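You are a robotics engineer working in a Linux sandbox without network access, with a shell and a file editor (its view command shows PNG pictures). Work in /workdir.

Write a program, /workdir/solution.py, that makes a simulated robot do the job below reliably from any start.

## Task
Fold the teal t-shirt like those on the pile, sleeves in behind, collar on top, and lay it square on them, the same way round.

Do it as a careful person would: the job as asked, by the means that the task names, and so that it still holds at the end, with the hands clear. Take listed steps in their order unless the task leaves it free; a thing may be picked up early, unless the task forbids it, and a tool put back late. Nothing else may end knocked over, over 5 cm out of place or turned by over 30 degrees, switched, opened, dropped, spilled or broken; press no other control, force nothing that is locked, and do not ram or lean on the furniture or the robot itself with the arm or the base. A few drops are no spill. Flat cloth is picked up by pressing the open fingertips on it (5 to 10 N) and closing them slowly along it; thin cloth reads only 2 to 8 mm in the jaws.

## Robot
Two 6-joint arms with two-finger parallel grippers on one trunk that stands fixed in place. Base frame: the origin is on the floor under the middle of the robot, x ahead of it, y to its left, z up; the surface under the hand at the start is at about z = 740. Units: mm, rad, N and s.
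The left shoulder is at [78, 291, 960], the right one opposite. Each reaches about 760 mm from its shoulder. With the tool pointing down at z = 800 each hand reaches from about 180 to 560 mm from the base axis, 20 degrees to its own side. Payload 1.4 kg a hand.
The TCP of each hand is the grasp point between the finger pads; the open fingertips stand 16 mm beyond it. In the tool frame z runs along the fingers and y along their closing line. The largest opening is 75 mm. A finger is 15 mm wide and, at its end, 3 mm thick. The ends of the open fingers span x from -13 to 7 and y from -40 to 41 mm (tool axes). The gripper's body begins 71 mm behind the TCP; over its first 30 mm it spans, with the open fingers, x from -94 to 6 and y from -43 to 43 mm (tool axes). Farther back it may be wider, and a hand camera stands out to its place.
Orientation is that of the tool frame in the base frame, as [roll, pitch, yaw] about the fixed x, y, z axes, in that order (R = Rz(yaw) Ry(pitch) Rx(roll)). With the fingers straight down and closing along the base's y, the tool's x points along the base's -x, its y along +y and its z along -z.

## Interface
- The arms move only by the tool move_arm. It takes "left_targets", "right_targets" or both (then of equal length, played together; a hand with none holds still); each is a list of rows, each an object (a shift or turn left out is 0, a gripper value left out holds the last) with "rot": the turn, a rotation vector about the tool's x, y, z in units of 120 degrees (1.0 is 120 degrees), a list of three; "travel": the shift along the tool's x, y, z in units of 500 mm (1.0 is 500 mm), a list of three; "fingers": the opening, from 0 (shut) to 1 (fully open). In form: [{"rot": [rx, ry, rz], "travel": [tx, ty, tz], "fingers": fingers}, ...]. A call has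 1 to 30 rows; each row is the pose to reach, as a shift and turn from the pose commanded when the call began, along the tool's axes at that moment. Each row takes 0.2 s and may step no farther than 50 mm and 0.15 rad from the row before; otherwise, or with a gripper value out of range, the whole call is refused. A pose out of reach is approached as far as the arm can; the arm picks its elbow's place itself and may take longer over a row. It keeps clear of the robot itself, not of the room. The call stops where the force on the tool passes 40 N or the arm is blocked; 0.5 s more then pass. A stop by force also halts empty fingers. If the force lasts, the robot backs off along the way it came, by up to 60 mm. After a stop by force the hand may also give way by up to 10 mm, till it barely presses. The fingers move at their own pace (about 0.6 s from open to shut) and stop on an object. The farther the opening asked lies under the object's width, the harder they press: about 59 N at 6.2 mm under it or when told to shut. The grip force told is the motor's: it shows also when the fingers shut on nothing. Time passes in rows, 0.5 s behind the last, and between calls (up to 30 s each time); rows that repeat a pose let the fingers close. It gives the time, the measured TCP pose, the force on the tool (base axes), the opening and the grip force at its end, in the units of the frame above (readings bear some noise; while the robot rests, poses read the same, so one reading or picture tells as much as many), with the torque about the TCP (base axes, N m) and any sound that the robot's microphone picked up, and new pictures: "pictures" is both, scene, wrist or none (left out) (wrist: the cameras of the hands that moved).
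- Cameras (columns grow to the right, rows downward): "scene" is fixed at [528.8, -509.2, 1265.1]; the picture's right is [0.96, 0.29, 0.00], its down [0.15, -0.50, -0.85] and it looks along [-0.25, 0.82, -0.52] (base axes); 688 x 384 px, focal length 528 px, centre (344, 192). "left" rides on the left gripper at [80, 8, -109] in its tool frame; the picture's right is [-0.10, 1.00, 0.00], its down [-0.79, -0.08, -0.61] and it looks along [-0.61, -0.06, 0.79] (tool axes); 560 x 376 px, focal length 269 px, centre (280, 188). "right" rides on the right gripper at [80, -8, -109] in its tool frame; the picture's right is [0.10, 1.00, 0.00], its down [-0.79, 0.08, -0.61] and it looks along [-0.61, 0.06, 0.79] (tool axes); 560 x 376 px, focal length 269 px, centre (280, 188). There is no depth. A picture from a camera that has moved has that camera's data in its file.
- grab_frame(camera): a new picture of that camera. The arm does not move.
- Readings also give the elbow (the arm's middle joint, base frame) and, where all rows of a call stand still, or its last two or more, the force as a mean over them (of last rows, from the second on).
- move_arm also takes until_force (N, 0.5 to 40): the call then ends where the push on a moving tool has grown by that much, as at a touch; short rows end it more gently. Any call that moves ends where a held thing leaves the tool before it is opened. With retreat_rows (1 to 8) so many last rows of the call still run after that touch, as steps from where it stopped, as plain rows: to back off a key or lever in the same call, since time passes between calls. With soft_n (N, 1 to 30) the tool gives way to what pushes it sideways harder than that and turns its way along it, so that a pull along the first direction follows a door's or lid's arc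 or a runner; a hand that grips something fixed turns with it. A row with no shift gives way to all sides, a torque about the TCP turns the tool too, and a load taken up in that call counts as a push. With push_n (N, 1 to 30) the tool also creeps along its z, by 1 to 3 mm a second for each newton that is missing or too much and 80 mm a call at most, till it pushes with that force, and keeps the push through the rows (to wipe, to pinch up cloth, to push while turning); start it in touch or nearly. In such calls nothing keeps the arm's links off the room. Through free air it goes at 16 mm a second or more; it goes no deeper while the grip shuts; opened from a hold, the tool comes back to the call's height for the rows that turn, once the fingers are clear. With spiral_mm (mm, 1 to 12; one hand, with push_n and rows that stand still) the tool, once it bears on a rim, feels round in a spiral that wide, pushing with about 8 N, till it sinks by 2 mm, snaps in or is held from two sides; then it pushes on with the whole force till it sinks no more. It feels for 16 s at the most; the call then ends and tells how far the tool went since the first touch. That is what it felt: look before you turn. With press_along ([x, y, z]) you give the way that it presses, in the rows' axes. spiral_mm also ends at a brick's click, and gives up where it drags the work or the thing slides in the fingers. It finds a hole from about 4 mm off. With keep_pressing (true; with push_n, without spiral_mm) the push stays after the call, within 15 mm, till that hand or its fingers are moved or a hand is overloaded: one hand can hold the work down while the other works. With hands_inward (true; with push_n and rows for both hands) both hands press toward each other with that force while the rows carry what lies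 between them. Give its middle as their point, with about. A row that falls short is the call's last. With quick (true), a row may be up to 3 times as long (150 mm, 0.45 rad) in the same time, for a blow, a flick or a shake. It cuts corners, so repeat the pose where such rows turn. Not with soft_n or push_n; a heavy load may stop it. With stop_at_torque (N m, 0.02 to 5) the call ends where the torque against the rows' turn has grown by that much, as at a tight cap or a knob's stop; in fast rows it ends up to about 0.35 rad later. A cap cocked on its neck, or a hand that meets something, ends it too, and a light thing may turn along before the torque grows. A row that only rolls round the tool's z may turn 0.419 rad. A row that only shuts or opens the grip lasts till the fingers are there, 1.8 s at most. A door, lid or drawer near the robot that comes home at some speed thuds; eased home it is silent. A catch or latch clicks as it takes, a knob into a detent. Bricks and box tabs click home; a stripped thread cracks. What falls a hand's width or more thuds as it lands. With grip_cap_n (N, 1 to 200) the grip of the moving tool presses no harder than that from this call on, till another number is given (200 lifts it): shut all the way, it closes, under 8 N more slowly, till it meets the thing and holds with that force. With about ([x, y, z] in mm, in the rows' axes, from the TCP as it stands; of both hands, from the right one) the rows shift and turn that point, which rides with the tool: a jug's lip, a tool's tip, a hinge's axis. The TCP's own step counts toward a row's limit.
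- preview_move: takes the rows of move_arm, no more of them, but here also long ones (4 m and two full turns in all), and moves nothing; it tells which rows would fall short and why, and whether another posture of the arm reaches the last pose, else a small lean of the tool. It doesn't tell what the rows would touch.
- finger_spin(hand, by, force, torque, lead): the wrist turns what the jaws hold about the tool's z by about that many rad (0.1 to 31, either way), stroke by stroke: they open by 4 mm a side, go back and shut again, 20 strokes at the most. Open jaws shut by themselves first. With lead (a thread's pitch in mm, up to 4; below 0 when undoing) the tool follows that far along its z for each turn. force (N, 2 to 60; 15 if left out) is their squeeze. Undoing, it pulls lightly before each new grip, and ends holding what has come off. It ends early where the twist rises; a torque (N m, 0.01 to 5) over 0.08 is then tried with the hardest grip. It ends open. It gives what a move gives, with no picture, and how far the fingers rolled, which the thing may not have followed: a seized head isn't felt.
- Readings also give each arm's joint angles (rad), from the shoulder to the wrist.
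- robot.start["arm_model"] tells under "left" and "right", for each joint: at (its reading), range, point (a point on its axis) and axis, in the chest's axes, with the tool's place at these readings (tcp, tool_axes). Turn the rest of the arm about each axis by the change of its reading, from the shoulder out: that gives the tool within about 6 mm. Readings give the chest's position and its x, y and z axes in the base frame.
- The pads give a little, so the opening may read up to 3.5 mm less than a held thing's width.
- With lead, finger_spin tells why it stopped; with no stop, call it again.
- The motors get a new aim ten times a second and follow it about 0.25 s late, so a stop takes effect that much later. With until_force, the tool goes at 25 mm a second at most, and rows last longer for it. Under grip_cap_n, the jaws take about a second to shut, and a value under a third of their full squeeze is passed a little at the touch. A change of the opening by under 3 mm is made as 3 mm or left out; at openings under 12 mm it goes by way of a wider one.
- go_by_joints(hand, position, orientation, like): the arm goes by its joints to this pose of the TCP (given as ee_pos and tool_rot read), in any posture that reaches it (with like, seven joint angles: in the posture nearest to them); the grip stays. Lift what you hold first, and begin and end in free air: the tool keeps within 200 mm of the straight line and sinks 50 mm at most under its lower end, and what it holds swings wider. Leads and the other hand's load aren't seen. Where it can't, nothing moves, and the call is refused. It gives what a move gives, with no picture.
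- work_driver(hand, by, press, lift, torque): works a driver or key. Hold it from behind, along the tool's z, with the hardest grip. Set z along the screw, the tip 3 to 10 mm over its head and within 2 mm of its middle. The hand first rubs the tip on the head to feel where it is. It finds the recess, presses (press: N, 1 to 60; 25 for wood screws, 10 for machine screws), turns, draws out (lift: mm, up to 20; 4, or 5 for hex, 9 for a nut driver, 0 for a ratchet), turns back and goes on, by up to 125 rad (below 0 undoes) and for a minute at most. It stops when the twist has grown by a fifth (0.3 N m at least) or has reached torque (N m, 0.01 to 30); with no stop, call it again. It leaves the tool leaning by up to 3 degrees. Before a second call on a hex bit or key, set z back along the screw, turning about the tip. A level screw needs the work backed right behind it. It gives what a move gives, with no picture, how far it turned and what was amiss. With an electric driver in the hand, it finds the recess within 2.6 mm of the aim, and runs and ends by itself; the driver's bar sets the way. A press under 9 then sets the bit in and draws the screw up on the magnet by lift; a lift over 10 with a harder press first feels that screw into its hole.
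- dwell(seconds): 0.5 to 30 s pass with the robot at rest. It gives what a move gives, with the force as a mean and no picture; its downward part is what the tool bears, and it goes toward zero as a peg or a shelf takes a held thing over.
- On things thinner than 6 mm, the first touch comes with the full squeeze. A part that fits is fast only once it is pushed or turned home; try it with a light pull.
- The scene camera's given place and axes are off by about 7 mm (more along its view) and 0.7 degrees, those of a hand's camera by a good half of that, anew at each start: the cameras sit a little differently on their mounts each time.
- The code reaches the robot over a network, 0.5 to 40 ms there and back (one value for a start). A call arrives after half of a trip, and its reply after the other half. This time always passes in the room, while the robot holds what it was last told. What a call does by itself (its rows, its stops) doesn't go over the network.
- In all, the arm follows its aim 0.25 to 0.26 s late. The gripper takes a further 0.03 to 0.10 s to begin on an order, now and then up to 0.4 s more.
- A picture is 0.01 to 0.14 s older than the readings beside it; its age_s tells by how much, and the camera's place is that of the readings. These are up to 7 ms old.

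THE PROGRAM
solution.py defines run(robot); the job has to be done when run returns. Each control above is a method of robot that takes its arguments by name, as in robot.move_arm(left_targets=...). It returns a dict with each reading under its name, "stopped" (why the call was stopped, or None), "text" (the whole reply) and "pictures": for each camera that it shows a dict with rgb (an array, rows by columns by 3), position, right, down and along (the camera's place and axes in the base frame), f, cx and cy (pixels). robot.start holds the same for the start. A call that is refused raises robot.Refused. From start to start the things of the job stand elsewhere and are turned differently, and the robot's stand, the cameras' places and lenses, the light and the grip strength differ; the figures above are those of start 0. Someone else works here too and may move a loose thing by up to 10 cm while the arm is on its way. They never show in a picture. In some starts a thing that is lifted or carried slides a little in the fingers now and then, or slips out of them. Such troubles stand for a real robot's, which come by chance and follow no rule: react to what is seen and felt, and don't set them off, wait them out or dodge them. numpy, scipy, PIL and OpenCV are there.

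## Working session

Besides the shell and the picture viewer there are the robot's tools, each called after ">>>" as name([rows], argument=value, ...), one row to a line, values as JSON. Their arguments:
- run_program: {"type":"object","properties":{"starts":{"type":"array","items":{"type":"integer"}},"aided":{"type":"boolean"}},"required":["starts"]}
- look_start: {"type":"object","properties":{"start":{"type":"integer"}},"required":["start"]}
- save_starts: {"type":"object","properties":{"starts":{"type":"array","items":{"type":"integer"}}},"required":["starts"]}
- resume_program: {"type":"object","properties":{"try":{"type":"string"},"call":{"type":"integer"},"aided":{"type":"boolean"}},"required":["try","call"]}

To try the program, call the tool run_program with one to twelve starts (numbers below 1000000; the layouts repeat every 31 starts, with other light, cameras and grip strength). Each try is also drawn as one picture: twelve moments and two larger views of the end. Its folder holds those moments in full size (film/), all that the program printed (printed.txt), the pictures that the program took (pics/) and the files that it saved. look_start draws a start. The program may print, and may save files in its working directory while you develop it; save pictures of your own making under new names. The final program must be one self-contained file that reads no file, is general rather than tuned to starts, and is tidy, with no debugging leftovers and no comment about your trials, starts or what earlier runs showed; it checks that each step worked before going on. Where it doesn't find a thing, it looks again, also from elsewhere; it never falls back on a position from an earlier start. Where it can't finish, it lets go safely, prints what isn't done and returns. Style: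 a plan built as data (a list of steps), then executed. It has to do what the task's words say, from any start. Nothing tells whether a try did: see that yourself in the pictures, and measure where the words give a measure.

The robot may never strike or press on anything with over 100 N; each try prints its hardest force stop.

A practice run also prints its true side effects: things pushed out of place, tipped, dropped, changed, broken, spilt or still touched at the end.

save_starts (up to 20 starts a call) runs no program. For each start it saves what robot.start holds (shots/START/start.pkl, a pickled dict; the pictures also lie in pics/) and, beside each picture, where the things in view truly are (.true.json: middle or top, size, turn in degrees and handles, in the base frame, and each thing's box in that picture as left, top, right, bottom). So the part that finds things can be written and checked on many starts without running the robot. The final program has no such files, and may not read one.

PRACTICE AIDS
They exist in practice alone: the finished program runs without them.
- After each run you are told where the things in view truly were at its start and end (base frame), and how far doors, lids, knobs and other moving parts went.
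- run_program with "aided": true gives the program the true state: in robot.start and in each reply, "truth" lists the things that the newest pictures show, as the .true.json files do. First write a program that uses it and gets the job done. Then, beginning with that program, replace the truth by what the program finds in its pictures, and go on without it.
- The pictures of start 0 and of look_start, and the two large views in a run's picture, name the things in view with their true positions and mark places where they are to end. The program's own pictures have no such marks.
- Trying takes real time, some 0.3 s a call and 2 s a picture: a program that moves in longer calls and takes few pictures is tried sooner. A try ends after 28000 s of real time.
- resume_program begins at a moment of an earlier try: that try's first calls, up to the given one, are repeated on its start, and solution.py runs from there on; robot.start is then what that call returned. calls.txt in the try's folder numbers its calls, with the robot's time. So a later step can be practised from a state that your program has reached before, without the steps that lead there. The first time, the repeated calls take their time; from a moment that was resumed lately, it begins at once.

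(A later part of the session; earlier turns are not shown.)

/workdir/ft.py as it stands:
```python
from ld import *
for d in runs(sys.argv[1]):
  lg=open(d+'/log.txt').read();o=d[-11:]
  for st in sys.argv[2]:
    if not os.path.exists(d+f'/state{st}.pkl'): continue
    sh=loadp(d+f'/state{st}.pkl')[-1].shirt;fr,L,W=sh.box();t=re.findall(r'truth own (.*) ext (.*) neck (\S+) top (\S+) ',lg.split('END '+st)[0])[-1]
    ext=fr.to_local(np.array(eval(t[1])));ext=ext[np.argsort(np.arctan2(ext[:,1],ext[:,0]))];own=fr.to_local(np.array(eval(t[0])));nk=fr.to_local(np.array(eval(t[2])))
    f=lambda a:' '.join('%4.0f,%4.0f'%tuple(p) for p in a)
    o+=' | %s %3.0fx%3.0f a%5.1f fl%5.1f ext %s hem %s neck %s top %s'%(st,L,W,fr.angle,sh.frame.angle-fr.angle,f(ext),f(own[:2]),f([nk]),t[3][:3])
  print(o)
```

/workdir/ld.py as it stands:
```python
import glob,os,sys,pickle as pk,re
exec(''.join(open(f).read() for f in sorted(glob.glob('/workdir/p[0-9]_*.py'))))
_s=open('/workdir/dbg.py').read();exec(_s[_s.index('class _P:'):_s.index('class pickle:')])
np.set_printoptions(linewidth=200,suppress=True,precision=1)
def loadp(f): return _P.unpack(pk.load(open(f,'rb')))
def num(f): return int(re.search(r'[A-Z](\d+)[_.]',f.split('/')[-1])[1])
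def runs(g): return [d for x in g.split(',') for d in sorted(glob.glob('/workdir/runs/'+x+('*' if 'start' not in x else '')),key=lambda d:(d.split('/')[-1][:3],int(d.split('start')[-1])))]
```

>>> run_program(starts=[93,94,95,96,97,98,99,100,101,102,103,104], aided=true)

```text
start 93: the program ran to its end; ended at 256 s after 107 calls; force stops 0; side effects: none; picture: runs/063_start93/film.png
truly, at the start (base frame, mm): teal t-shirt middle [488.0, 23.0, 742.0], its own corners (two of the hem, then the upper outer ends) [[236.0, 156.0, 742.0], [282.0, -174.0, 742.0], [637.0, -211.0, 743.0], [566.0, 289.0, 743.0]], the middle of its top edge [689.0, 51.0, 742.0], 100% lying open; folded teal t-shirt middle [380.0, -452.0, 771.0], turned -90.0 degrees; folded teal t-shirt middle [390.0, -449.0, 750.0], turned -92.0 degrees
truly, at the end (base frame, mm): teal t-shirt middle [387.0, -451.0, 794.0], its own corners (two of the hem, then the upper outer ends) [[488.0, -445.0, 787.0], [471.0, -497.0, 790.0], [453.0, -401.0, 791.0], [429.0, -511.0, 795.0]], the middle of its top edge [498.0, -459.0, 783.0], 26% lying open; folded teal t-shirt middle [388.0, -457.0, 771.0], turned -99.0 degrees; folded teal t-shirt middle [397.0, -465.0, 750.0], turned -99.0 degrees

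start 94: the program ran to its end; ended at 281 s after 121 calls; force stops 0; side effects: none; picture: runs/063_start94/film.png
truly, at the start (base frame, mm): teal t-shirt middle [507.0, -10.0, 742.0], its own corners (two of the hem, then the upper outer ends) [[286.0, 170.0, 742.0], [266.0, -163.0, 742.0], [607.0, -269.0, 743.0], [637.0, 235.0, 743.0]], the middle of its top edge [710.0, -22.0, 742.0], 100% lying open; folded teal t-shirt middle [409.0, -442.0, 771.0], turned -101.0 degrees; folded teal t-shirt middle [418.0, -444.0, 750.0], turned -104.0 degrees
truly, at the end (base frame, mm): teal t-shirt middle [406.0, -437.0, 793.0], its own corners (two of the hem, then the upper outer ends) [[493.0, -441.0, 790.0], [483.0, -473.0, 789.0], [483.0, -400.0, 797.0], [472.0, -492.0, 793.0]], the middle of its top edge [522.0, -438.0, 781.0], 28% lying open; folded teal t-shirt middle [405.0, -444.0, 771.0], turned -101.0 degrees; folded teal t-shirt middle [413.0, -452.0, 750.0], turned -101.0 degrees

start 95: the program ran to its end; ended at 261 s after 110 calls; force stops 0; side effects: none; picture: runs/063_start95/film.png
truly, at the start (base frame, mm): teal t-shirt middle [482.0, -57.0, 742.0], its own corners (two of the hem, then the upper outer ends) [[271.0, 135.0, 742.0], [233.0, -196.0, 742.0], [568.0, -320.0, 743.0], [624.0, 181.0, 743.0]], the middle of its top edge [684.0, -80.0, 742.0], 100% lying open; folded teal t-shirt middle [432.0, -429.0, 771.0], turned -117.0 degrees; folded teal t-shirt middle [441.0, -426.0, 750.0], turned -120.0 degrees
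truly, at the end (base frame, mm): teal t-shirt middle [425.0, -415.0, 793.0], its own corners (two of the hem, then the upper outer ends) [[518.0, -422.0, 788.0], [493.0, -482.0, 788.0], [502.0, -387.0, 796.0], [457.0, -484.0, 792.0]], the middle of its top edge [530.0, -469.0, 783.0], 29% lying open; folded teal t-shirt middle [427.0, -425.0, 771.0], turned -116.0 degrees; folded teal t-shirt middle [433.0, -424.0, 750.0], turned -117.0 degrees

start 96: the program ran to its end; ended at 249 s after 106 calls; force stops 0; side effects: none; picture: runs/063_start96/film.png
truly, at the start (base frame, mm): teal t-shirt middle [463.0, 68.0, 742.0], its own corners (two of the hem, then the upper outer ends) [[201.0, 179.0, 742.0], [273.0, -146.0, 742.0], [630.0, -154.0, 743.0], [520.0, 339.0, 743.0]], the middle of its top edge [661.0, 112.0, 742.0], 100% lying open; folded teal t-shirt middle [461.0, -309.0, 771.0], turned -69.0 degrees; folded teal t-shirt middle [469.0, -301.0, 750.0], turned -72.0 degrees
truly, at the end (base frame, mm): teal t-shirt middle [454.0, -318.0, 794.0], its own corners (two of the hem, then the upper outer ends) [[538.0, -272.0, 788.0], [550.0, -320.0, 789.0], [484.0, -242.0, 792.0], [518.0, -354.0, 794.0]], the middle of its top edge [556.0, -269.0, 783.0], 27% lying open; folded teal t-shirt middle [461.0, -310.0, 771.0], turned -68.0 degrees; folded teal t-shirt middle [469.0, -310.0, 750.0], turned -70.0 degrees

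start 97: the program ran to its end; ended at 275 s after 113 calls; force stops 0; side effects: none; picture: runs/063_start97/film.png
truly, at the start (base frame, mm): teal t-shirt middle [471.0, -104.0, 742.0], its own corners (two of the hem, then the upper outer ends) [[219.0, 29.0, 742.0], [264.0, -301.0, 742.0], [619.0, -339.0, 743.0], [550.0, 161.0, 743.0]], the middle of its top edge [672.0, -77.0, 742.0], 100% lying open; folded teal t-shirt middle [429.0, -439.0, 771.0], turned -68.0 degrees; folded teal t-shirt middle [437.0, -431.0, 750.0], turned -70.0 degrees
truly, at the end (base frame, mm): teal t-shirt middle [430.0, -440.0, 793.0], its own corners (two of the hem, then the upper outer ends) [[516.0, -367.0, 790.0], [519.0, -443.0, 790.0], [466.0, -362.0, 795.0], [488.0, -473.0, 791.0]], the middle of its top edge [539.0, -408.0, 783.0], 29% lying open; folded teal t-shirt middle [440.0, -436.0, 771.0], turned -74.0 degrees; folded teal t-shirt middle [449.0, -431.0, 750.0], turned -75.0 degrees

start 98: the program ran to its end; ended at 296 s after 127 calls; force stops 0; side effects: none; picture: runs/063_start98/film.png
truly, at the start (base frame, mm): teal t-shirt middle [524.0, 79.0, 742.0], its own corners (two of the hem, then the upper outer ends) [[251.0, 162.0, 742.0], [358.0, -153.0, 742.0], [713.0, -123.0, 743.0], [552.0, 355.0, 743.0]], the middle of its top edge [716.0, 144.0, 742.0], 100% lying open; folded teal t-shirt middle [452.0, -423.0, 771.0], turned -108.0 degrees; folded teal t-shirt middle [461.0, -421.0, 750.0], turned -111.0 degrees
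truly, at the end (base frame, mm): teal t-shirt middle [434.0, -424.0, 793.0], its own corners (two of the hem, then the upper outer ends) [[532.0, -429.0, 788.0], [509.0, -488.0, 790.0], [496.0, -395.0, 791.0], [474.0, -499.0, 796.0]], the middle of its top edge [544.0, -452.0, 783.0], 28% lying open; folded teal t-shirt middle [444.0, -421.0, 771.0], turned -106.0 degrees; folded teal t-shirt middle [450.0, -427.0, 750.0], turned -107.0 degrees

start 99: the program ran to its end; ended at 248 s after 106 calls; force stops 0; side effects: none; picture: runs/063_start99/film.png
truly, at the start (base frame, mm): teal t-shirt middle [518.0, -87.0, 742.0], its own corners (two of the hem, then the upper outer ends) [[295.0, 90.0, 742.0], [279.0, -242.0, 742.0], [620.0, -345.0, 743.0], [645.0, 159.0, 743.0]], the middle of its top edge [721.0, -97.0, 742.0], 100% lying open; folded teal t-shirt middle [420.0, -410.0, 771.0], turned -90.0 degrees; folded teal t-shirt middle [430.0, -407.0, 750.0], turned -92.0 degrees
truly, at the end (base frame, mm): teal t-shirt middle [422.0, -403.0, 792.0], its own corners (two of the hem, then the upper outer ends) [[526.0, -356.0, 784.0], [509.0, -484.0, 787.0], [485.0, -354.0, 796.0], [488.0, -443.0, 788.0]], the middle of its top edge [534.0, -418.0, 783.0], 29% lying open; folded teal t-shirt middle [420.0, -416.0, 771.0], turned -96.0 degrees; folded teal t-shirt middle [430.0, -416.0, 750.0], turned -95.0 degrees

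start 100: the program ran to its end; ended at 300 s after 124 calls; force stops 0; side effects: none; picture: runs/063_start100/film.png
truly, at the start (base frame, mm): teal t-shirt middle [474.0, -114.0, 742.0], its own corners (two of the hem, then the upper outer ends) [[230.0, 34.0, 742.0], [256.0, -298.0, 742.0], [608.0, -356.0, 743.0], [569.0, 147.0, 743.0]], the middle of its top edge [676.0, -98.0, 742.0], 100% lying open; folded teal t-shirt middle [388.0, -578.0, 771.0], turned -63.0 degrees; folded teal t-shirt middle [394.0, -574.0, 750.0], turned -66.0 degrees
truly, at the end (base frame, mm): teal t-shirt middle [404.0, -575.0, 794.0], its own corners (two of the hem, then the upper outer ends) [[465.0, -516.0, 790.0], [494.0, -563.0, 789.0], [416.0, -491.0, 796.0], [484.0, -590.0, 792.0]], the middle of its top edge [506.0, -515.0, 783.0], 28% lying open; folded teal t-shirt middle [411.0, -565.0, 771.0], turned -59.0 degrees; folded teal t-shirt middle [418.0, -568.0, 750.0], turned -61.0 degrees

start 101: the program ran to its end; ended at 293 s after 119 calls; force stops 0; side effects: none; picture: runs/063_start101/film.png
truly, at the start (base frame, mm): teal t-shirt middle [431.0, 91.0, 742.0], its own corners (two of the hem, then the upper outer ends) [[176.0, 220.0, 742.0], [228.0, -109.0, 742.0], [583.0, -140.0, 743.0], [505.0, 358.0, 743.0]], the middle of its top edge [631.0, 123.0, 742.0], 100% lying open; folded teal t-shirt middle [394.0, -436.0, 771.0], turned -62.0 degrees; folded teal t-shirt middle [401.0, -432.0, 750.0], turned -64.0 degrees
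truly, at the end (base frame, mm): teal t-shirt middle [377.0, -431.0, 793.0], its own corners (two of the hem, then the upper outer ends) [[454.0, -373.0, 788.0], [474.0, -442.0, 789.0], [415.0, -359.0, 792.0], [447.0, -467.0, 797.0]], the middle of its top edge [486.0, -391.0, 783.0], 28% lying open; folded teal t-shirt middle [383.0, -425.0, 771.0], turned -72.0 degrees; folded teal t-shirt middle [392.0, -418.0, 750.0], turned -70.0 degrees; workshop tees sign middle [730.0, -500.0, 776.0], turned -106.0 degrees

start 102: the program ran to its end; ended at 283 s after 119 calls; force stops 0; side effects: none; picture: runs/063_start102/film.png
truly, at the start (base frame, mm): teal t-shirt middle [451.0, -116.0, 742.0], its own corners (two of the hem, then the upper outer ends) [[220.0, 52.0, 742.0], [219.0, -281.0, 742.0], [564.0, -369.0, 743.0], [567.0, 136.0, 743.0]], the middle of its top edge [654.0, -117.0, 742.0], 100% lying open
truly, at the end (base frame, mm): teal t-shirt middle [506.0, -500.0, 793.0], its own corners (two of the hem, then the upper outer ends) [[545.0, -412.0, 789.0], [586.0, -466.0, 790.0], [509.0, -415.0, 798.0], [586.0, -494.0, 792.0]], the middle of its top edge [586.0, -413.0, 783.0], 29% lying open; folded teal t-shirt middle [509.0, -490.0, 771.0], turned -46.0 degrees; folded teal t-shirt middle [514.0, -488.0, 750.0], turned -46.0 degrees

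start 103: the program ran to its end; ended at 218 s after 93 calls; force stops 0; side effects: none; picture: runs/063_start103/film.png
truly, at the start (base frame, mm): teal t-shirt middle [456.0, 73.0, 742.0], its own corners (two of the hem, then the upper outer ends) [[211.0, 218.0, 742.0], [240.0, -113.0, 742.0], [592.0, -169.0, 743.0], [548.0, 334.0, 743.0]], the middle of its top edge [658.0, 90.0, 742.0], 100% lying open; folded teal t-shirt middle [394.0, -312.0, 771.0], turned -100.0 degrees; folded teal t-shirt middle [404.0, -315.0, 750.0], turned -103.0 degrees
truly, at the end (base frame, mm): teal t-shirt middle [377.0, -309.0, 793.0], its own corners (two of the hem, then the upper outer ends) [[469.0, -300.0, 789.0], [455.0, -356.0, 791.0], [441.0, -269.0, 791.0], [405.0, -389.0, 797.0]], the middle of its top edge [491.0, -337.0, 783.0], 28% lying open; folded teal t-shirt middle [394.0, -308.0, 771.0], turned -103.0 degrees; folded teal t-shirt middle [403.0, -315.0, 750.0], turned -104.0 degrees

start 104: the program ran to its end; ended at 263 s after 109 calls; force stops 0; side effects: none; picture: runs/063_start104/film.png
truly, at the start (base frame, mm): teal t-shirt middle [437.0, 28.0, 742.0], its own corners (two of the hem, then the upper outer ends) [[197.0, 182.0, 742.0], [215.0, -151.0, 742.0], [565.0, -218.0, 743.0], [538.0, 286.0, 743.0]], the middle of its top edge [640.0, 38.0, 742.0], 100% lying open; folded teal t-shirt middle [281.0, -466.0, 771.0], turned -107.0 degrees; folded teal t-shirt middle [291.0, -465.0, 750.0], turned -109.0 degrees
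truly, at the end (base frame, mm): teal t-shirt middle [273.0, -467.0, 793.0], its own corners (two of the hem, then the upper outer ends) [[361.0, -487.0, 789.0], [337.0, -556.0, 789.0], [326.0, -454.0, 789.0], [302.0, -539.0, 794.0]], the middle of its top edge [383.0, -506.0, 783.0], 29% lying open; folded teal t-shirt middle [285.0, -472.0, 771.0], turned -111.0 degrees; folded teal t-shirt middle [290.0, -474.0, 750.0], turned -112.0 degrees; workshop tees sign middle [730.0, -550.0, 776.0], turned -106.0 degrees
```

```bash
cd /workdir; python3 z12.py 063 | tail -28; grep -l -E 'Stopped|FAILED' runs/063_*/log.txt runs/063_*/printed.txt; python3 gw.py '063*' J
```

```text
63_start104 L second hem -204, -2 near  79 far  86 | hem   74, 23 near  79 far  88 | hem   85, 13 near  81 far  93
063_start94 R second hem -199, -1 near  80 far  90 | hem   65, 35 near  72 far  97 | hem   83, 32 near  75 far  99
063_start98 L second hem -205,  0 near  77 far  91 | hem   78, 27 near  76 far  93 | hem   94, 25 near  77 far  94
63_start100 R second hem -210,  4 near  78 far  83 | hem   62, 39 near  79 far  93 | hem   76, 39 near  80 far  95
63_start102 R second hem -204,  4 near  80 far  90 | hem   63, 33 near  76 far  92 | hem   79, 35 near  76 far  98
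063_start99 R second hem -206,  5 near  82 far  84 | hem   60, 57 near  79 far  98 | hem   93, 78 near  80 far 103
63_start100 L first  hem -213,  5 near  78 far  83 | hem   64, 22 near  79 far  93 | hem   77, 16 near  80 far  95
063_start95 R second hem -204,  5 near  82 far  87 | hem   71, 31 near  80 far  93 | hem   85, 31 near  81 far  94
63_start103 L second hem -208,  6 near  80 far  86 | hem   57, 30 near  81 far  88 | hem   81, 32 near  83 far  93
063_start96 L second hem -207,  7 near  82 far  88 | hem   78,  7 near  73 far  91 | hem   95,  9 near  76 far  93
63_start101 L second hem -206, 11 near  78 far  88 | hem   59, 24 near  80 far  92 | hem   90, 32 near  76 far  93
63_start103 R first  hem -208, 11 near  80 far  86 | hem   66, 23 near  81 far  88 | hem   83, 24 near  83 far  93
063_start96 R first  hem -208, 11 near  82 far  88 | hem   54, 24 near  73 far  91 | hem   89, 40 near  76 far  93
063_start93 R first  hem -210, 12 near  81 far  84 | hem   77, 30 near  74 far  89 | hem   87, 36 near  76 far  94
63_start102 L first  hem -213, 12 near  80 far  90 | hem   55, 16 near  76 far  92 | hem   90, 32 near  76 far  98
063_start94 L first  hem -209, 12 near  80 far  90 | hem   65,  3 near  72 far  97 | hem   89,  1 near  75 far  99
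063_start95 L first  hem -213, 12 near  82 far  87 | hem   76, 34 near  80 far  93 | hem   85, 32 near  81 far  94
63_start101 R first  hem -211, 13 near  78 far  88 | hem   60, 34 near  80 far  92 | hem   86, 39 near  76 far  93
063_start99 L first  hem -212, 13 near  82 far  84 | hem   69, 22 near  79 far  98 | hem  102, 51 near  80 far 103
063_start93 L second hem -208, 14 near  81 far  84 | hem   85, 27 near  74 far  89 | hem   96, 18 near  76 far  94
063_start97 R second hem -203, 15 near  82 far  82 | hem   62, 42 near  78 far  87 | hem   81, 33 near  80 far  94
063_start98 R first  hem -209, 19 near  77 far  91 | hem   42, 29 near  76 far  93 | hem   90, 38 near  77 far  94
063_start97 L first  hem -221, 30 near  82 far  82 | hem   38, 22 near  78 far  87 | hem  101, 40 near  80 far  94
63_start104 R first  hem -215, 33 near  79 far  86 | hem   58, 45 near  79 far  88 | hem   90, 59 near  81 far  93
1 1 6 [-213.4   14.2   80.8   86.    61.3   19.6   77.3   93.3   90.4   28.8   78.6   97.1]
1 0 6 [-206.3    6.1   79.5   87.1   71.6   22.8   77.4   90.4   90.3   21.6   78.3   93.5]
-1 1 6 [-210.1   16.6   79.5   87.1   59.4   30.9   77.4   90.4   87.7   39.5   78.3   93.5]
-1 0 6 [-204.4    5.3   80.8   86.    64.    39.7   77.3   93.3   82.8   41.6   78.6   97.1]
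063_start93 ext -104, -69  103, -84   96, 104  -98,  84 neck  108,  16 top 816 fit    8,   3 -0.2 | low   11,   6   0 | pile 379,-84,9 home 380,-452,0
063_start94 ext -106, -74  113, -76   87, 121 -107,  77 neck  113,  30 top 817 fit   11,   8  3.5 | low   11,   6   0 | pile 397,-95,11 home 409,-442,-11
063_start95 ext -107, -81  110, -82   95, 105 -107,  81 neck  113,   7 top 813 fit    7,   8  2.0 | low   11,   5  -1 | pile 393,-92,10 home 432,-429,-27
063_start96 ext -116, -77   91, -95   96,  91 -109,  75 neck  104,   3 top 814 fit    4,  -2 -1.0 | low   11,   4  -1 | pile 391,-63,7 home 461,-309,21
063_start97 ext -110, -84  102, -87   88, 100 -112,  76 neck  102,   2 top 815 fit    3,  -1 -1.4 | low   11,   2   0 | pile 381,-58,3 home 429,-439,22
063_start98 ext -115, -76   92, -98  101,  90 -108,  78 neck  104,   1 top 812 fit    1,  -4 -2.2 | low   10,   2  -2 | pile 395,-103,16 home 452,-423,-18
063_start99 ext -103, -67  105, -83   90, 123  -99,  93 neck  112,  10 top 815 fit   10,  14  1.9 | low   10,   6   0 | pile 402,-85,10 home 420,-410,0
063_start100 ext -105, -81  104, -93   91,  96 -111,  78 neck  108,  -3 top 814 fit    2,  -2  0.1 | low   11,   5  -1 | pile 392,-67,8 home 388,-578,27
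063_start101 ext -112, -79  101, -91  102,  96 -116,  73 neck  109,   8 top 814 fit    8,   1  0.8 | low   11,   6   0 | pile 396,-83,9 home 394,-436,28
063_start102 ext -110, -80  106, -87   91, 109 -116,  72 neck  109,  13 top 817 fit    7,   5  1.4 | low   12,   1   0 | pile 388,-85,10 home 498,-509,34
063_start103 ext -121, -79   87,-102   95,  85 -107,  86 neck  102,  -6 top 812 fit   -4,   0 -1.4 | low   13,   6   0 | pile 401,-87,10 home 394,-312,-10
063_start104 ext -114, -76   90, -93   98,  93 -115,  86 neck  104,   3 top 812 fit    2,   1 -1.7 | low   10,   6  -1 | pile 380,-97,11 home 281,-466,-17
```

View /workdir/pics/m.png

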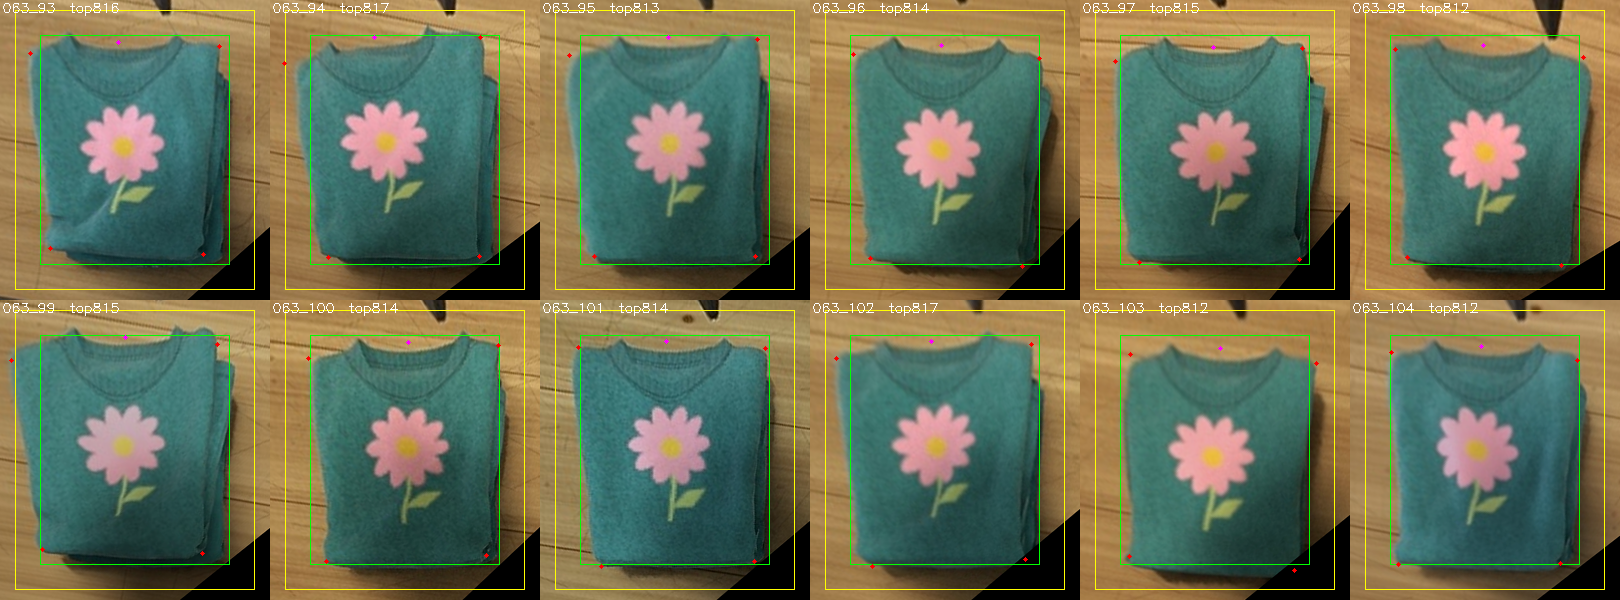

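```bash
cd /workdir; cat z1.py; python3 z1.py 061,063; grep -A22 'STEP J' runs/063_start94/log.txt | cut -c1-230
```

```text
from ld import *
R=[]
for d in runs(sys.argv[1]):
    lg=open(d+'/log.txt').read()
    if 'END J' not in lg: continue
    job=loadp(d+'/stateI.pkl')[-1];b,L,W=job.shirt.box();pile=job.pile.box()[0]
    ls=lg.split('STEP J')[1].split('END J')[0].split('\n')
    P={};G={};first=None
    for l in ls:
        m=re.findall(r'\| ([lr]) (\S+) lag (\S+) F\S+ g([\d.]+)',l)
        if m and all(float(x[3])<8 for x in m) and float(m[0][1].split(',')[2])>800: break
        for h,p,lag,g in m: P[h]=np.array(p.split(','),float);G[h]=float(g)
    else: continue
    t=re.findall(r'truth own (.*) ext (.*) neck (\S+) top (\S+) \| piles (\S+) ?(\S*)',lg.split('END J')[0])
    def sh(t,fr):
        ext=fr.to_local(np.array(eval(t[1])));return ext[np.argsort(np.arctan2(ext[:,1],ext[:,0]))],fr.to_local(np.array(eval(t[2])))
    e0,n0=sh(t[-2],b);e1,n1=sh(t[-1],pile);top=Frame(*map(float,t[-1][4].split(',')))
    gl,gr=b.to_local(P['l'])+[L/2,0],b.to_local(P['r'])+[L/2,0]
    ang=lambda e:np.degrees(np.arctan2(e[0,0]-e[3,0],e[3,1]-e[0,1]))
    cen=lambda e,i,j:(e[i]+e[j])/2
    lat=pile.to_local([b.x,b.y])
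    print(d[-11:],'W%3.0f L%3.0f'%(W,L),'grip l %3.0f,%3.0f r %3.0f,%3.0f'%(gl[0],W/2-gl[1],gr[0],W/2+gr[1]),'gap',G['l'],G['r'],'| du %3.0f dv %3.0f'%(gl[0]-gr[0],(gl[1]+gr[1])/2),
     '| edge ang %4.1f -> %4.1f'%(ang(e0),ang(e1)),'edge mid %4.0f,%3.0f -> %4.0f,%3.0f'%(*cen(e0,0,3),*cen(e1,0,3)),'neck %3.0f,%3.0f -> %3.0f,%3.0f'%(*n0,*n1),'| line %3.0f,%3.0f a%4.1f'%(*lat,b.angle-pile.angle),'top %3.0f,%3.0f,%4.1f'%(*pile.to_local([top.x,top.y]),top.angle-pile.angle))
061_start62 W182 L239 grip l  29, 30 r  26, 28 gap 5.0 4.7 | du   3 dv  -1 | edge ang -3.8 ->  0.4 edge mid -113,  5 -> -116, -2 neck 109,  7 -> 109,  7 | line 287, -4 a-1.0 top  -2, -2,-0.6
061_start63 W168 L235 grip l  25, 30 r  25, 19 gap 5.7 4.8 | du   0 dv  -5 | edge ang -3.0 -> -3.0 edge mid -113,  2 -> -110,  3 neck 105, -5 -> 102,-15 | line 274, -3 a-1.1 top  -3, -1,-0.4
061_start64 W183 L235 grip l  28, 32 r  25, 22 gap 4.1 3.7 | du   4 dv  -5 | edge ang -5.3 -> -4.8 edge mid -113, 10 -> -108, 10 neck 100, -3 -> 107, -7 | line 277,-11 a-3.2 top  -1, -0,-0.1
061_start66 W189 L244 grip l  32, 26 r  22, 24 gap 5.5 4.5 | du   9 dv  -1 | edge ang  0.8 -> -5.7 edge mid -115, -1 -> -121,  3 neck 105,  0 -> 101,-15 | line 287, -2 a-1.0 top  -1, -3,-1.0
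061_start72 W180 L245 grip l  34, 29 r  30, 38 gap 3.6 4.0 | du   4 dv   4 | edge ang -0.5 ->  1.6 edge mid -110,  9 -> -111, -1 neck  97, -0 -> 104, -4 | line 268,-11 a-2.5 top  -7, -2, 0.3
061_start73 W175 L240 grip l  24, 26 r  28, 25 gap 4.8 5.2 | du  -4 dv  -0 | edge ang  3.6 ->  0.6 edge mid -115, -5 -> -120, -2 neck 100,  7 ->  98, -0 | line 280, -0 a-0.3 top  -3, -1,-0.8
061_start78 W179 L240 grip l  18, 39 r  24, 20 gap 5.1 3.1 | du  -7 dv -10 | edge ang -0.1 -> -2.0 edge mid -113,  2 -> -108,  4 neck 101, -6 -> 101, -9 | line 287, -3 a-0.4 top  -2, -3,-0.2
061_start80 W177 L238 grip l  23, 27 r  30, 32 gap 5.5 5.5 | du  -8 dv   3 | edge ang -3.8 -> -0.7 edge mid -113,  8 -> -108,  2 neck 107, 12 -> 106, 17 | line 274,-12 a-2.5 top  -1, -0, 0.7
061_start81 W181 L244 grip l  32, 39 r  28, 27 gap 5.3 5.0 | du   4 dv  -6 | edge ang -3.7 -> -3.5 edge mid -116, -6 -> -117,-11 neck 112, -9 -> 106, -6 | line 290,-21 a-3.7 top  -4, -4, 2.2
061_start84 W178 L242 grip l  24, 32 r  29, 21 gap 5.7 5.7 | du  -5 dv  -5 | edge ang -1.8 ->  0.6 edge mid -118, -2 -> -118, -4 neck 102,-10 ->  96, 11 | line 268,-16 a-4.4 top  -1, -1, 0.2
061_start88 W171 L240 grip l  25, 26 r  27, 25 gap 4.7 4.0 | du  -1 dv  -0 | edge ang  0.8 -> -1.4 edge mid -117, -0 -> -108,  1 neck  96,  2 -> 104,  1 | line 268, -5 a-1.9 top  -4,  2,-0.5
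061_start90 W175 L232 grip l  22, 26 r  22, 26 gap 4.8 4.6 | du  -1 dv   0 | edge ang -3.6 -> -1.6 edge mid -112,  4 -> -111, -0 neck 104, -7 -> 104,-17 | line 287, -3 a-0.3 top  -4, -1, 0.2
063_start93 W169 L232 grip l  27, 33 r  23, 23 gap 4.6 3.2 | du   3 dv  -5 | edge ang -2.7 -> -2.0 edge mid -116,  3 -> -104,  7 neck 103,  5 -> 105, 16 | line 281,  3 a 0.1 top  -3, -1, 0.2
063_start94 W174 L233 grip l  21, 34 r  10, 22 gap 5.0 2.1 | du  11 dv  -6 | edge ang -4.5 -> -0.2 edge mid -115,  3 -> -108,  2 neck 105, 11 -> 111, 28 | line 271, -4 a-2.0 top  -2, -1,-0.7
063_start95 W175 L239 grip l  30, 33 r  24, 22 gap 6.7 4.2 | du   5 dv  -5 | edge ang -2.9 ->  0.1 edge mid -113, -0 -> -109, -2 neck 110, -8 -> 110,  4 | line 277, -3 a-1.2 top  -2, -2, 0.1
063_start96 W166 L238 grip l  23, 23 r  26, 28 gap 4.8 4.8 | du  -3 dv   2 | edge ang  1.5 -> -2.9 edge mid -119, -5 -> -115, -1 neck  95,  7 -> 101,  3 | line 272, -8 a-2.3 top  -3,  0,-0.0
063_start97 W176 L236 grip l  28, 25 r  27, 35 gap 5.9 5.6 | du   1 dv   5 | edge ang  2.1 ->  1.1 edge mid -116,  2 -> -115, -5 neck  97, 14 ->  98,  2 | line 284, -3 a-0.9 top  -4,  0, 0.2
063_start98 W176 L238 grip l  26, 29 r  27, 28 gap 5.2 5.2 | du  -1 dv  -1 | edge ang -0.8 -> -1.7 edge mid -118,  4 -> -112,  1 neck 100, 11 -> 104,  6 | line 282, -6 a-2.1 top  -0,  3, 1.1
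063_start99 W183 L235 grip l  30, 41 r   7, 25 gap 5.0 2.1 | du  23 dv  -8 | edge ang -4.6 -> -1.6 edge mid -115,  3 -> -104, 10 neck 101, -9 -> 110,  6 | line 263,-12 a-2.7 top  -3, -3,-0.2
63_start100 W175 L238 grip l  28, 35 r  30, 26 gap 6.0 5.1 | du  -2 dv  -5 | edge ang -1.9 ->  2.3 edge mid -117,  5 -> -110,  1 neck 110, -6 -> 106, -0 | line 277, -7 a-1.7 top  -1,  3, 0.2
63_start101 W174 L244 grip l  29, 28 r  29, 32 gap 5.4 3.6 | du   0 dv   2 | edge ang  1.6 ->  1.3 edge mid -121,  1 -> -116, -2 neck  98, 10 -> 107,  8 | line 273, -2 a-2.1 top  -2,  0,-0.3
63_start102 W176 L241 grip l  26, 31 r  25, 32 gap 5.8 4.9 | du   1 dv   1 | edge ang -1.5 ->  2.4 edge mid -115,  3 -> -115, -4 neck 105, 10 -> 106, 13 | line 273, -9 a-1.7 top  -3, -1,-0.1
63_start103 W173 L240 grip l  27, 19 r  28, 19 gap 5.2 4.8 | du  -1 dv  -0 | edge ang -2.7 -> -5.0 edge mid -111, -1 -> -113, -0 neck 103,  2 -> 102,-10 | line 265,-16 a-3.6 top   0, -4,-0.2
63_start104 W177 L239 grip l  29, 31 r  27, 20 gap 5.2 4.7 | du   3 dv  -5 | edge ang -1.2 ->  0.6 edge mid -117, -1 -> -117,  4 neck 106, -3 -> 101,  3 | line 287,  1 a-0.0 top  -3, -1, 0.2
STEP J lay the shirt on the pile
   c95 t220   | l 556,0,844,-81,34,1 lag -0,-0,4,-0,0,0 F-4,3,1 g47.0 | r 550,-123,841,99,33,-1 lag -0,-2,3,0,-0,0 F-8,-2,-2 g46.8
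   c96 t221 [J0]  | l 559,-3,793,-81,34,1 lag 1,-3,9,-0,1,1 F2,-1,1 g47.0 | r 560,-120,790,99,33,-1 lag 2,0,6,0,-1,-1 F-2,1,1 g46.8
  undisturbed True
   c97 t222   | l 550,2,755,-80,33,0 lag 3,-2,3,-0,1,1 F5,-3,1 g47.0 | r 568,-127,763,95,36,0 lag 0,-0,6,0,-0,-0 F-3,-0,2 g46.8
   c98 t224   | l 556,-3,752,-80,34,2 lag 12,-5,30,-0,2,2 F-2,1,6 g46.8 | r 571,-124,742,95,36,-0 lag 2,1,24,-0,1,-0 F-7,-1,6 g47.0
   c99 t225   | l 561,-6,752,-80,35,2 lag 17,-7,31,-0,3,3 F-5,2,5 g5.0 | r 570,-125,742,95,36,0 lag 2,1,23,-0,1,-0 F-6,-1,6 g2.1
   c100 t227   | l 533,3,864,-79,32,13 lag -2,-1,-8,0,-0,-1 F1,-0,-1 g5.0 | r 557,-129,862,100,34,-13 lag -4,1,-7,-0,1,1 F3,1,-2 g2.1
   c101 t230   | l 377,-31,883,-81,32,20 lag -0,1,-4,-0,-1,-1 F5,-5,-1 g5.0 | r 399,-165,882,99,34,-21 lag -1,0,-2,0,0,1 F4,-0,-2 g2.1
   c102 t233   | l 294,-52,805,-80,34,28 lag 3,-3,5,0,1,-0 F1,-0,2 g5.0 | r 315,-182,801,99,33,-28 lag 1,-2,3,-0,0,-0 F0,-1,2 g2.1
   c103 t238   | l 293,-50,804,-80,34,28 lag 2,-1,4,0,1,-0 F-0,0,0 g23.1 | r 315,-182,800,99,33,-28 lag 1,-2,3,-0,0,-0 F-0,-1,1 g22.1
   c104 t239   | l 279,-38,821,-80,34,28 lag 1,-4,-1,-0,0,-0 F2,-1,-0 g23.1 | r 302,-200,818,99,32,-27 lag -3,-2,-3,-0,-0,1 F-0,1,-2 g22.1
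   c105 t240   | l 276,-34,907,-81,33,28 lag -2,0,-6,-1,-1,-0 F1,0,-2 g23.1 | r 303,-199,906,99,32,-27 lag -2,-1,-4,0,-0,1 F1,-0,-3 g22.1
   c106 t243   | l 377,380,980,-20,15,1 lag -2,-1,1,-0,0,1 F-0,2,0 g75.0
   c107 t247 [J1]  | r 272,-93,1036,-3,12,2 lag 1,-3,-0,0,0,-0 F-2,-2,-3 g75.0
   c108 t250 [J2]  | r 378,-211,1028,86,11,-5 lag -1,1,1,-0,-0,-0 F-1,0,-2 g75.0
   c109 t252 [J3]  | r 304,-173,1042,42,11,-0 lag 2,1,-0,0,0,0 F0,-1,-1 g75.0
  locate 6 [  87.1 -159.9   14.6  215.3   73.5   96.2  205.4   88.5  111.4] m0.84 box [406.7 -84.7  14.5 235.7 184.8]
  truth own [[476, -57, 790], [480, -91, 789], [451, -23, 797], [477, -112, 793]] ext [[277, -40], [307, -188], [522, -148], [459, 40]] neck 502,-44,782 top 817.0 | piles 397,-95,11 407,-87,11
  END J call 109 real 1187
STEP K put the pile back in its place
  PUSH [398.5 -93.6  11.7] way -90 L 349 swing -20 -> [ 407.9 -441.    -8.6] open 1.0 [391.   -2.3 740.  101.7  -8.    0. ] | truth 397,-95,11 407,-87,11
   c110 t253   | l 377,381,981,-20,15,1 lag -3,1,1,0,0,1 F-2,-0,-1 g75.0
```

```bash
cd /workdir; python3 tv.py '063_start94,063_start99,063_start93,063_start102,063_start97,063_start96' EFG 1.5; python3 ft.py 063 EFGJ
```

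```text
063_start93 | E 438x155 a  2.7 fl  0.2 ext -217, -84  192, -77  190,  91 -218,  79 hem -221,  12 -223, -14 neck  199,  11 top 768 | F 239x169 a  5.0 fl -0.7 ext -122, -72   92, -87   97,  91 -115,  76 hem   73,  29   65, -29 neck  101,   3 top 776 | G 232x169 a  8.9 fl -0.2 ext -119, -71   96, -84   99,  88 -113,  76 hem   80,  32   72, -26 neck  103,   5 top 775 | J 230x174 a  8.8 fl  0.5 ext -111, -72   96, -86   88, 102 -106,  81 hem   88,  26   79, -28 neck  100,  14 top 816
063_start94 | E 433x159 a -3.8 fl  1.5 ext -211, -81  195, -88  194,  91 -220,  79 hem -219,  11 -210,  -0 neck  206,  12 top 769 | F 238x178 a -1.6 fl  1.8 ext -121, -71   98, -92   91, 102 -110,  73 hem   55,   7   55, -31 neck  105,   8 top 776 | G 233x174 a  9.7 fl  4.9 ext -121, -69  100, -90   91, 103 -109,  75 hem   53,  10   58, -29 neck  105,  11 top 777 | J 236x185 a 14.5 fl  0.0 ext -122, -75   96, -90   82, 108 -114,  76 hem   74,   9   69, -24 neck  103,  16 top 817
063_start95 | E 440x161 a -2.1 fl  0.1 ext -214, -83  202, -85  190,  88 -221,  82 hem -224,  11 -215,  -6 neck  204,  -0 top 768 | F 243x178 a  1.0 fl -0.6 ext -118, -83  100, -96   95,  90 -111,  77 hem   67,  31   63, -34 neck  108,  -7 top 774 | G 239x175 a  8.7 fl  2.1 ext -117, -80   99, -96   98,  90 -108,  79 hem   71,  34   67, -33 neck  110,  -8 top 773 | J 239x186 a 12.0 fl  2.6 ext -117, -84  100, -94   91,  94 -111,  77 hem   75,  32   76, -31 neck  106,  -5 top 813
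063_start96 | E 435x155 a  2.9 fl  2.5 ext -218, -82  195, -87  193,  89 -217,  82 hem -219,   7 -220, -11 neck  203,   3 top 766 | F 241x170 a  4.3 fl  0.2 ext -121, -77   85, -90   88,  92 -120,  70 hem   61,   7   37, -25 neck   97,   4 top 783 | G 238x166 a  4.7 fl -0.9 ext -117, -78   90, -83   88,  92 -121,  69 hem   63,  13   42, -20 neck   95,   7 top 780 | J 230x175 a  6.0 fl -2.0 ext -119, -78   89, -91   90,  94 -114,  75 hem   81,  10   76, -39 neck  100,   7 top 814
063_start97 | E 437x159 a -0.8 fl  1.6 ext -211, -82  203, -82  195,  83 -225,  82 hem -230,  30 -213, -15 neck  204,   3 top 765 | F 242x174 a  1.3 fl  1.3 ext -118, -76  102, -82   88,  91 -115,  81 hem   28,  25   52, -38 neck  100,   5 top 780 | G 236x176 a  1.9 fl  1.8 ext -113, -77  105, -73   79, 102 -119,  80 hem   21,  38   60, -24 neck   97,  14 top 780 | J 231x187 a  1.6 fl  2.2 ext -110, -86  101, -84   83, 103 -117,  74 hem   86,  50   72, -25 neck   99,   5 top 815
063_start98 | E 435x162 a  3.7 fl -0.3 ext -220, -78  194, -87  192,  95 -215,  77 hem -217,   0 -221, -20 neck  205,  11 top 769 | F 241x177 a  5.6 fl -0.1 ext -121, -72   93, -92   99,  94 -117,  80 hem   67,  28   31, -27 neck  103,   7 top 776 | G 238x176 a 12.8 fl -1.1 ext -119, -70   93, -88   96,  96 -117,  78 hem   65,  33   41, -25 neck  100,  11 top 776 | J 233x180 a 13.8 fl -0.2 ext -114, -77   95, -91   96,  97 -112,  77 hem   85,  28   82, -35 neck  103,   9 top 812
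063_start99 | E 437x161 a -0.3 fl  1.5 ext -218, -85  204, -86  196,  83 -221,  78 hem -222,  10 -216,  -8 neck  205,  -5 top 764 | F 240x181 a  5.6 fl  2.4 ext -121, -76   96, -97   93,  98 -108,  83 hem   59,  23   49, -55 neck  102,  -9 top 776 | G 235x183 a  7.5 fl  2.3 ext -121, -76   95, -97   90,  97 -108,  83 hem   60,  27   52, -59 neck  101,  -9 top 777 | J 229x198 a 11.9 fl -3.7 ext -116, -77   92,-100   83, 107 -107,  82 hem   90,  54   82, -75 neck  102,  -8 top 815
63_start100 | E 438x156 a -2.1 fl  1.3 ext -214, -78  202, -83  197,  83 -218,  79 hem -221,   6 -218,  -3 neck  204,  -6 top 766 | F 241x175 a -3.6 fl  1.1 ext -111, -73  102, -90   99,  96 -114,  84 hem   58,  25   56, -36 neck  108,  -4 top 774 | G 238x175 a  6.1 fl  2.5 ext -119, -68  103, -92   99,  91 -114,  79 hem   60,  24   59, -37 neck  110,  -6 top 773 | J 233x177 a  8.1 fl  1.7 ext -107, -79  102, -91   89,  98 -113,  81 hem   69,  19   69, -36 neck  106,  -1 top 814
63_start101 | E 433x161 a  2.8 fl  0.5 ext -217, -77  194, -86  198,  90 -215,  78 hem -217,  11 -221, -13 neck  204,   2 top 765 | F 244x176 a  1.6 fl -1.9 ext -120, -75   90, -89   94,  95 -112,  86 hem   47,  27   48, -31 neck   98,   7 top 778 | G 244x174 a  7.2 fl -4.3 ext -119, -74   90, -87   93,  97 -123,  76 hem   49,  32   51, -28 neck   98,  10 top 777 | J 233x180 a  9.8 fl -0.9 ext -121, -79   92, -93   96,  94 -123,  74 hem   76,  32   73, -39 neck  101,   6 top 814
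63_start102 | E 438x160 a  0.8 fl  1.2 ext -216, -83  198, -92  193,  87 -222,  77 hem -225,   9 -216,  -7 neck  203,  -1 top 764 | F 245x178 a  0.8 fl  0.2 ext -119, -79  102, -91   95,  93 -120,  72 hem   44,  16   53, -33 neck  105,   6 top 779 | G 241x176 a  8.3 fl -0.2 ext -117, -77  103, -87   87, 105 -113,  82 hem   46,  23   56, -30 neck  105,  10 top 778 | J 236x189 a 11.4 fl -0.1 ext -119, -83   96, -94   87, 102 -122,  70 hem   74,  35   66, -33 neck  102,   6 top 817
63_start103 | E 435x158 a  3.2 fl -0.1 ext -214, -83  197, -89  199,  82 -215,  78 hem -216,   4 -216, -13 neck  207,  -0 top 765 | F 244x174 a  3.5 fl  1.0 ext -117, -84   99, -91   90,  86 -108,  79 hem   48,  27   57, -25 neck  101,  -1 top 781 | G 240x173 a  6.6 fl -0.8 ext -115, -83  101, -88   93,  90 -107,  81 hem   58,  34   60, -22 neck  103,   2 top 779 | J 231x174 a  8.6 fl -2.3 ext -115, -83   93,-100   97,  87 -105,  83 hem   75,  26   75, -30 neck  106,  -4 top 812
63_start104 | E 435x163 a  3.0 fl -0.7 ext -223, -78  195, -86  193,  87 -211,  81 hem -215,  -0 -227, -32 neck  204,   1 top 765 | F 243x179 a  5.6 fl  0.7 ext -122, -78   92, -89  103,  88 -118,  80 hem   63,  22   47, -46 neck  104,   0 top 776 | G 239x177 a 10.8 fl  1.0 ext -118, -79   97, -89  106,  84 -115,  77 hem   68,  23   55, -48 neck  106,  -3 top 775 | J 236x182 a  9.3 fl -1.3 ext -113, -80   90, -91   93,  95 -119,  82 hem   72,  16   78, -57 neck  101,   6 top 812
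```

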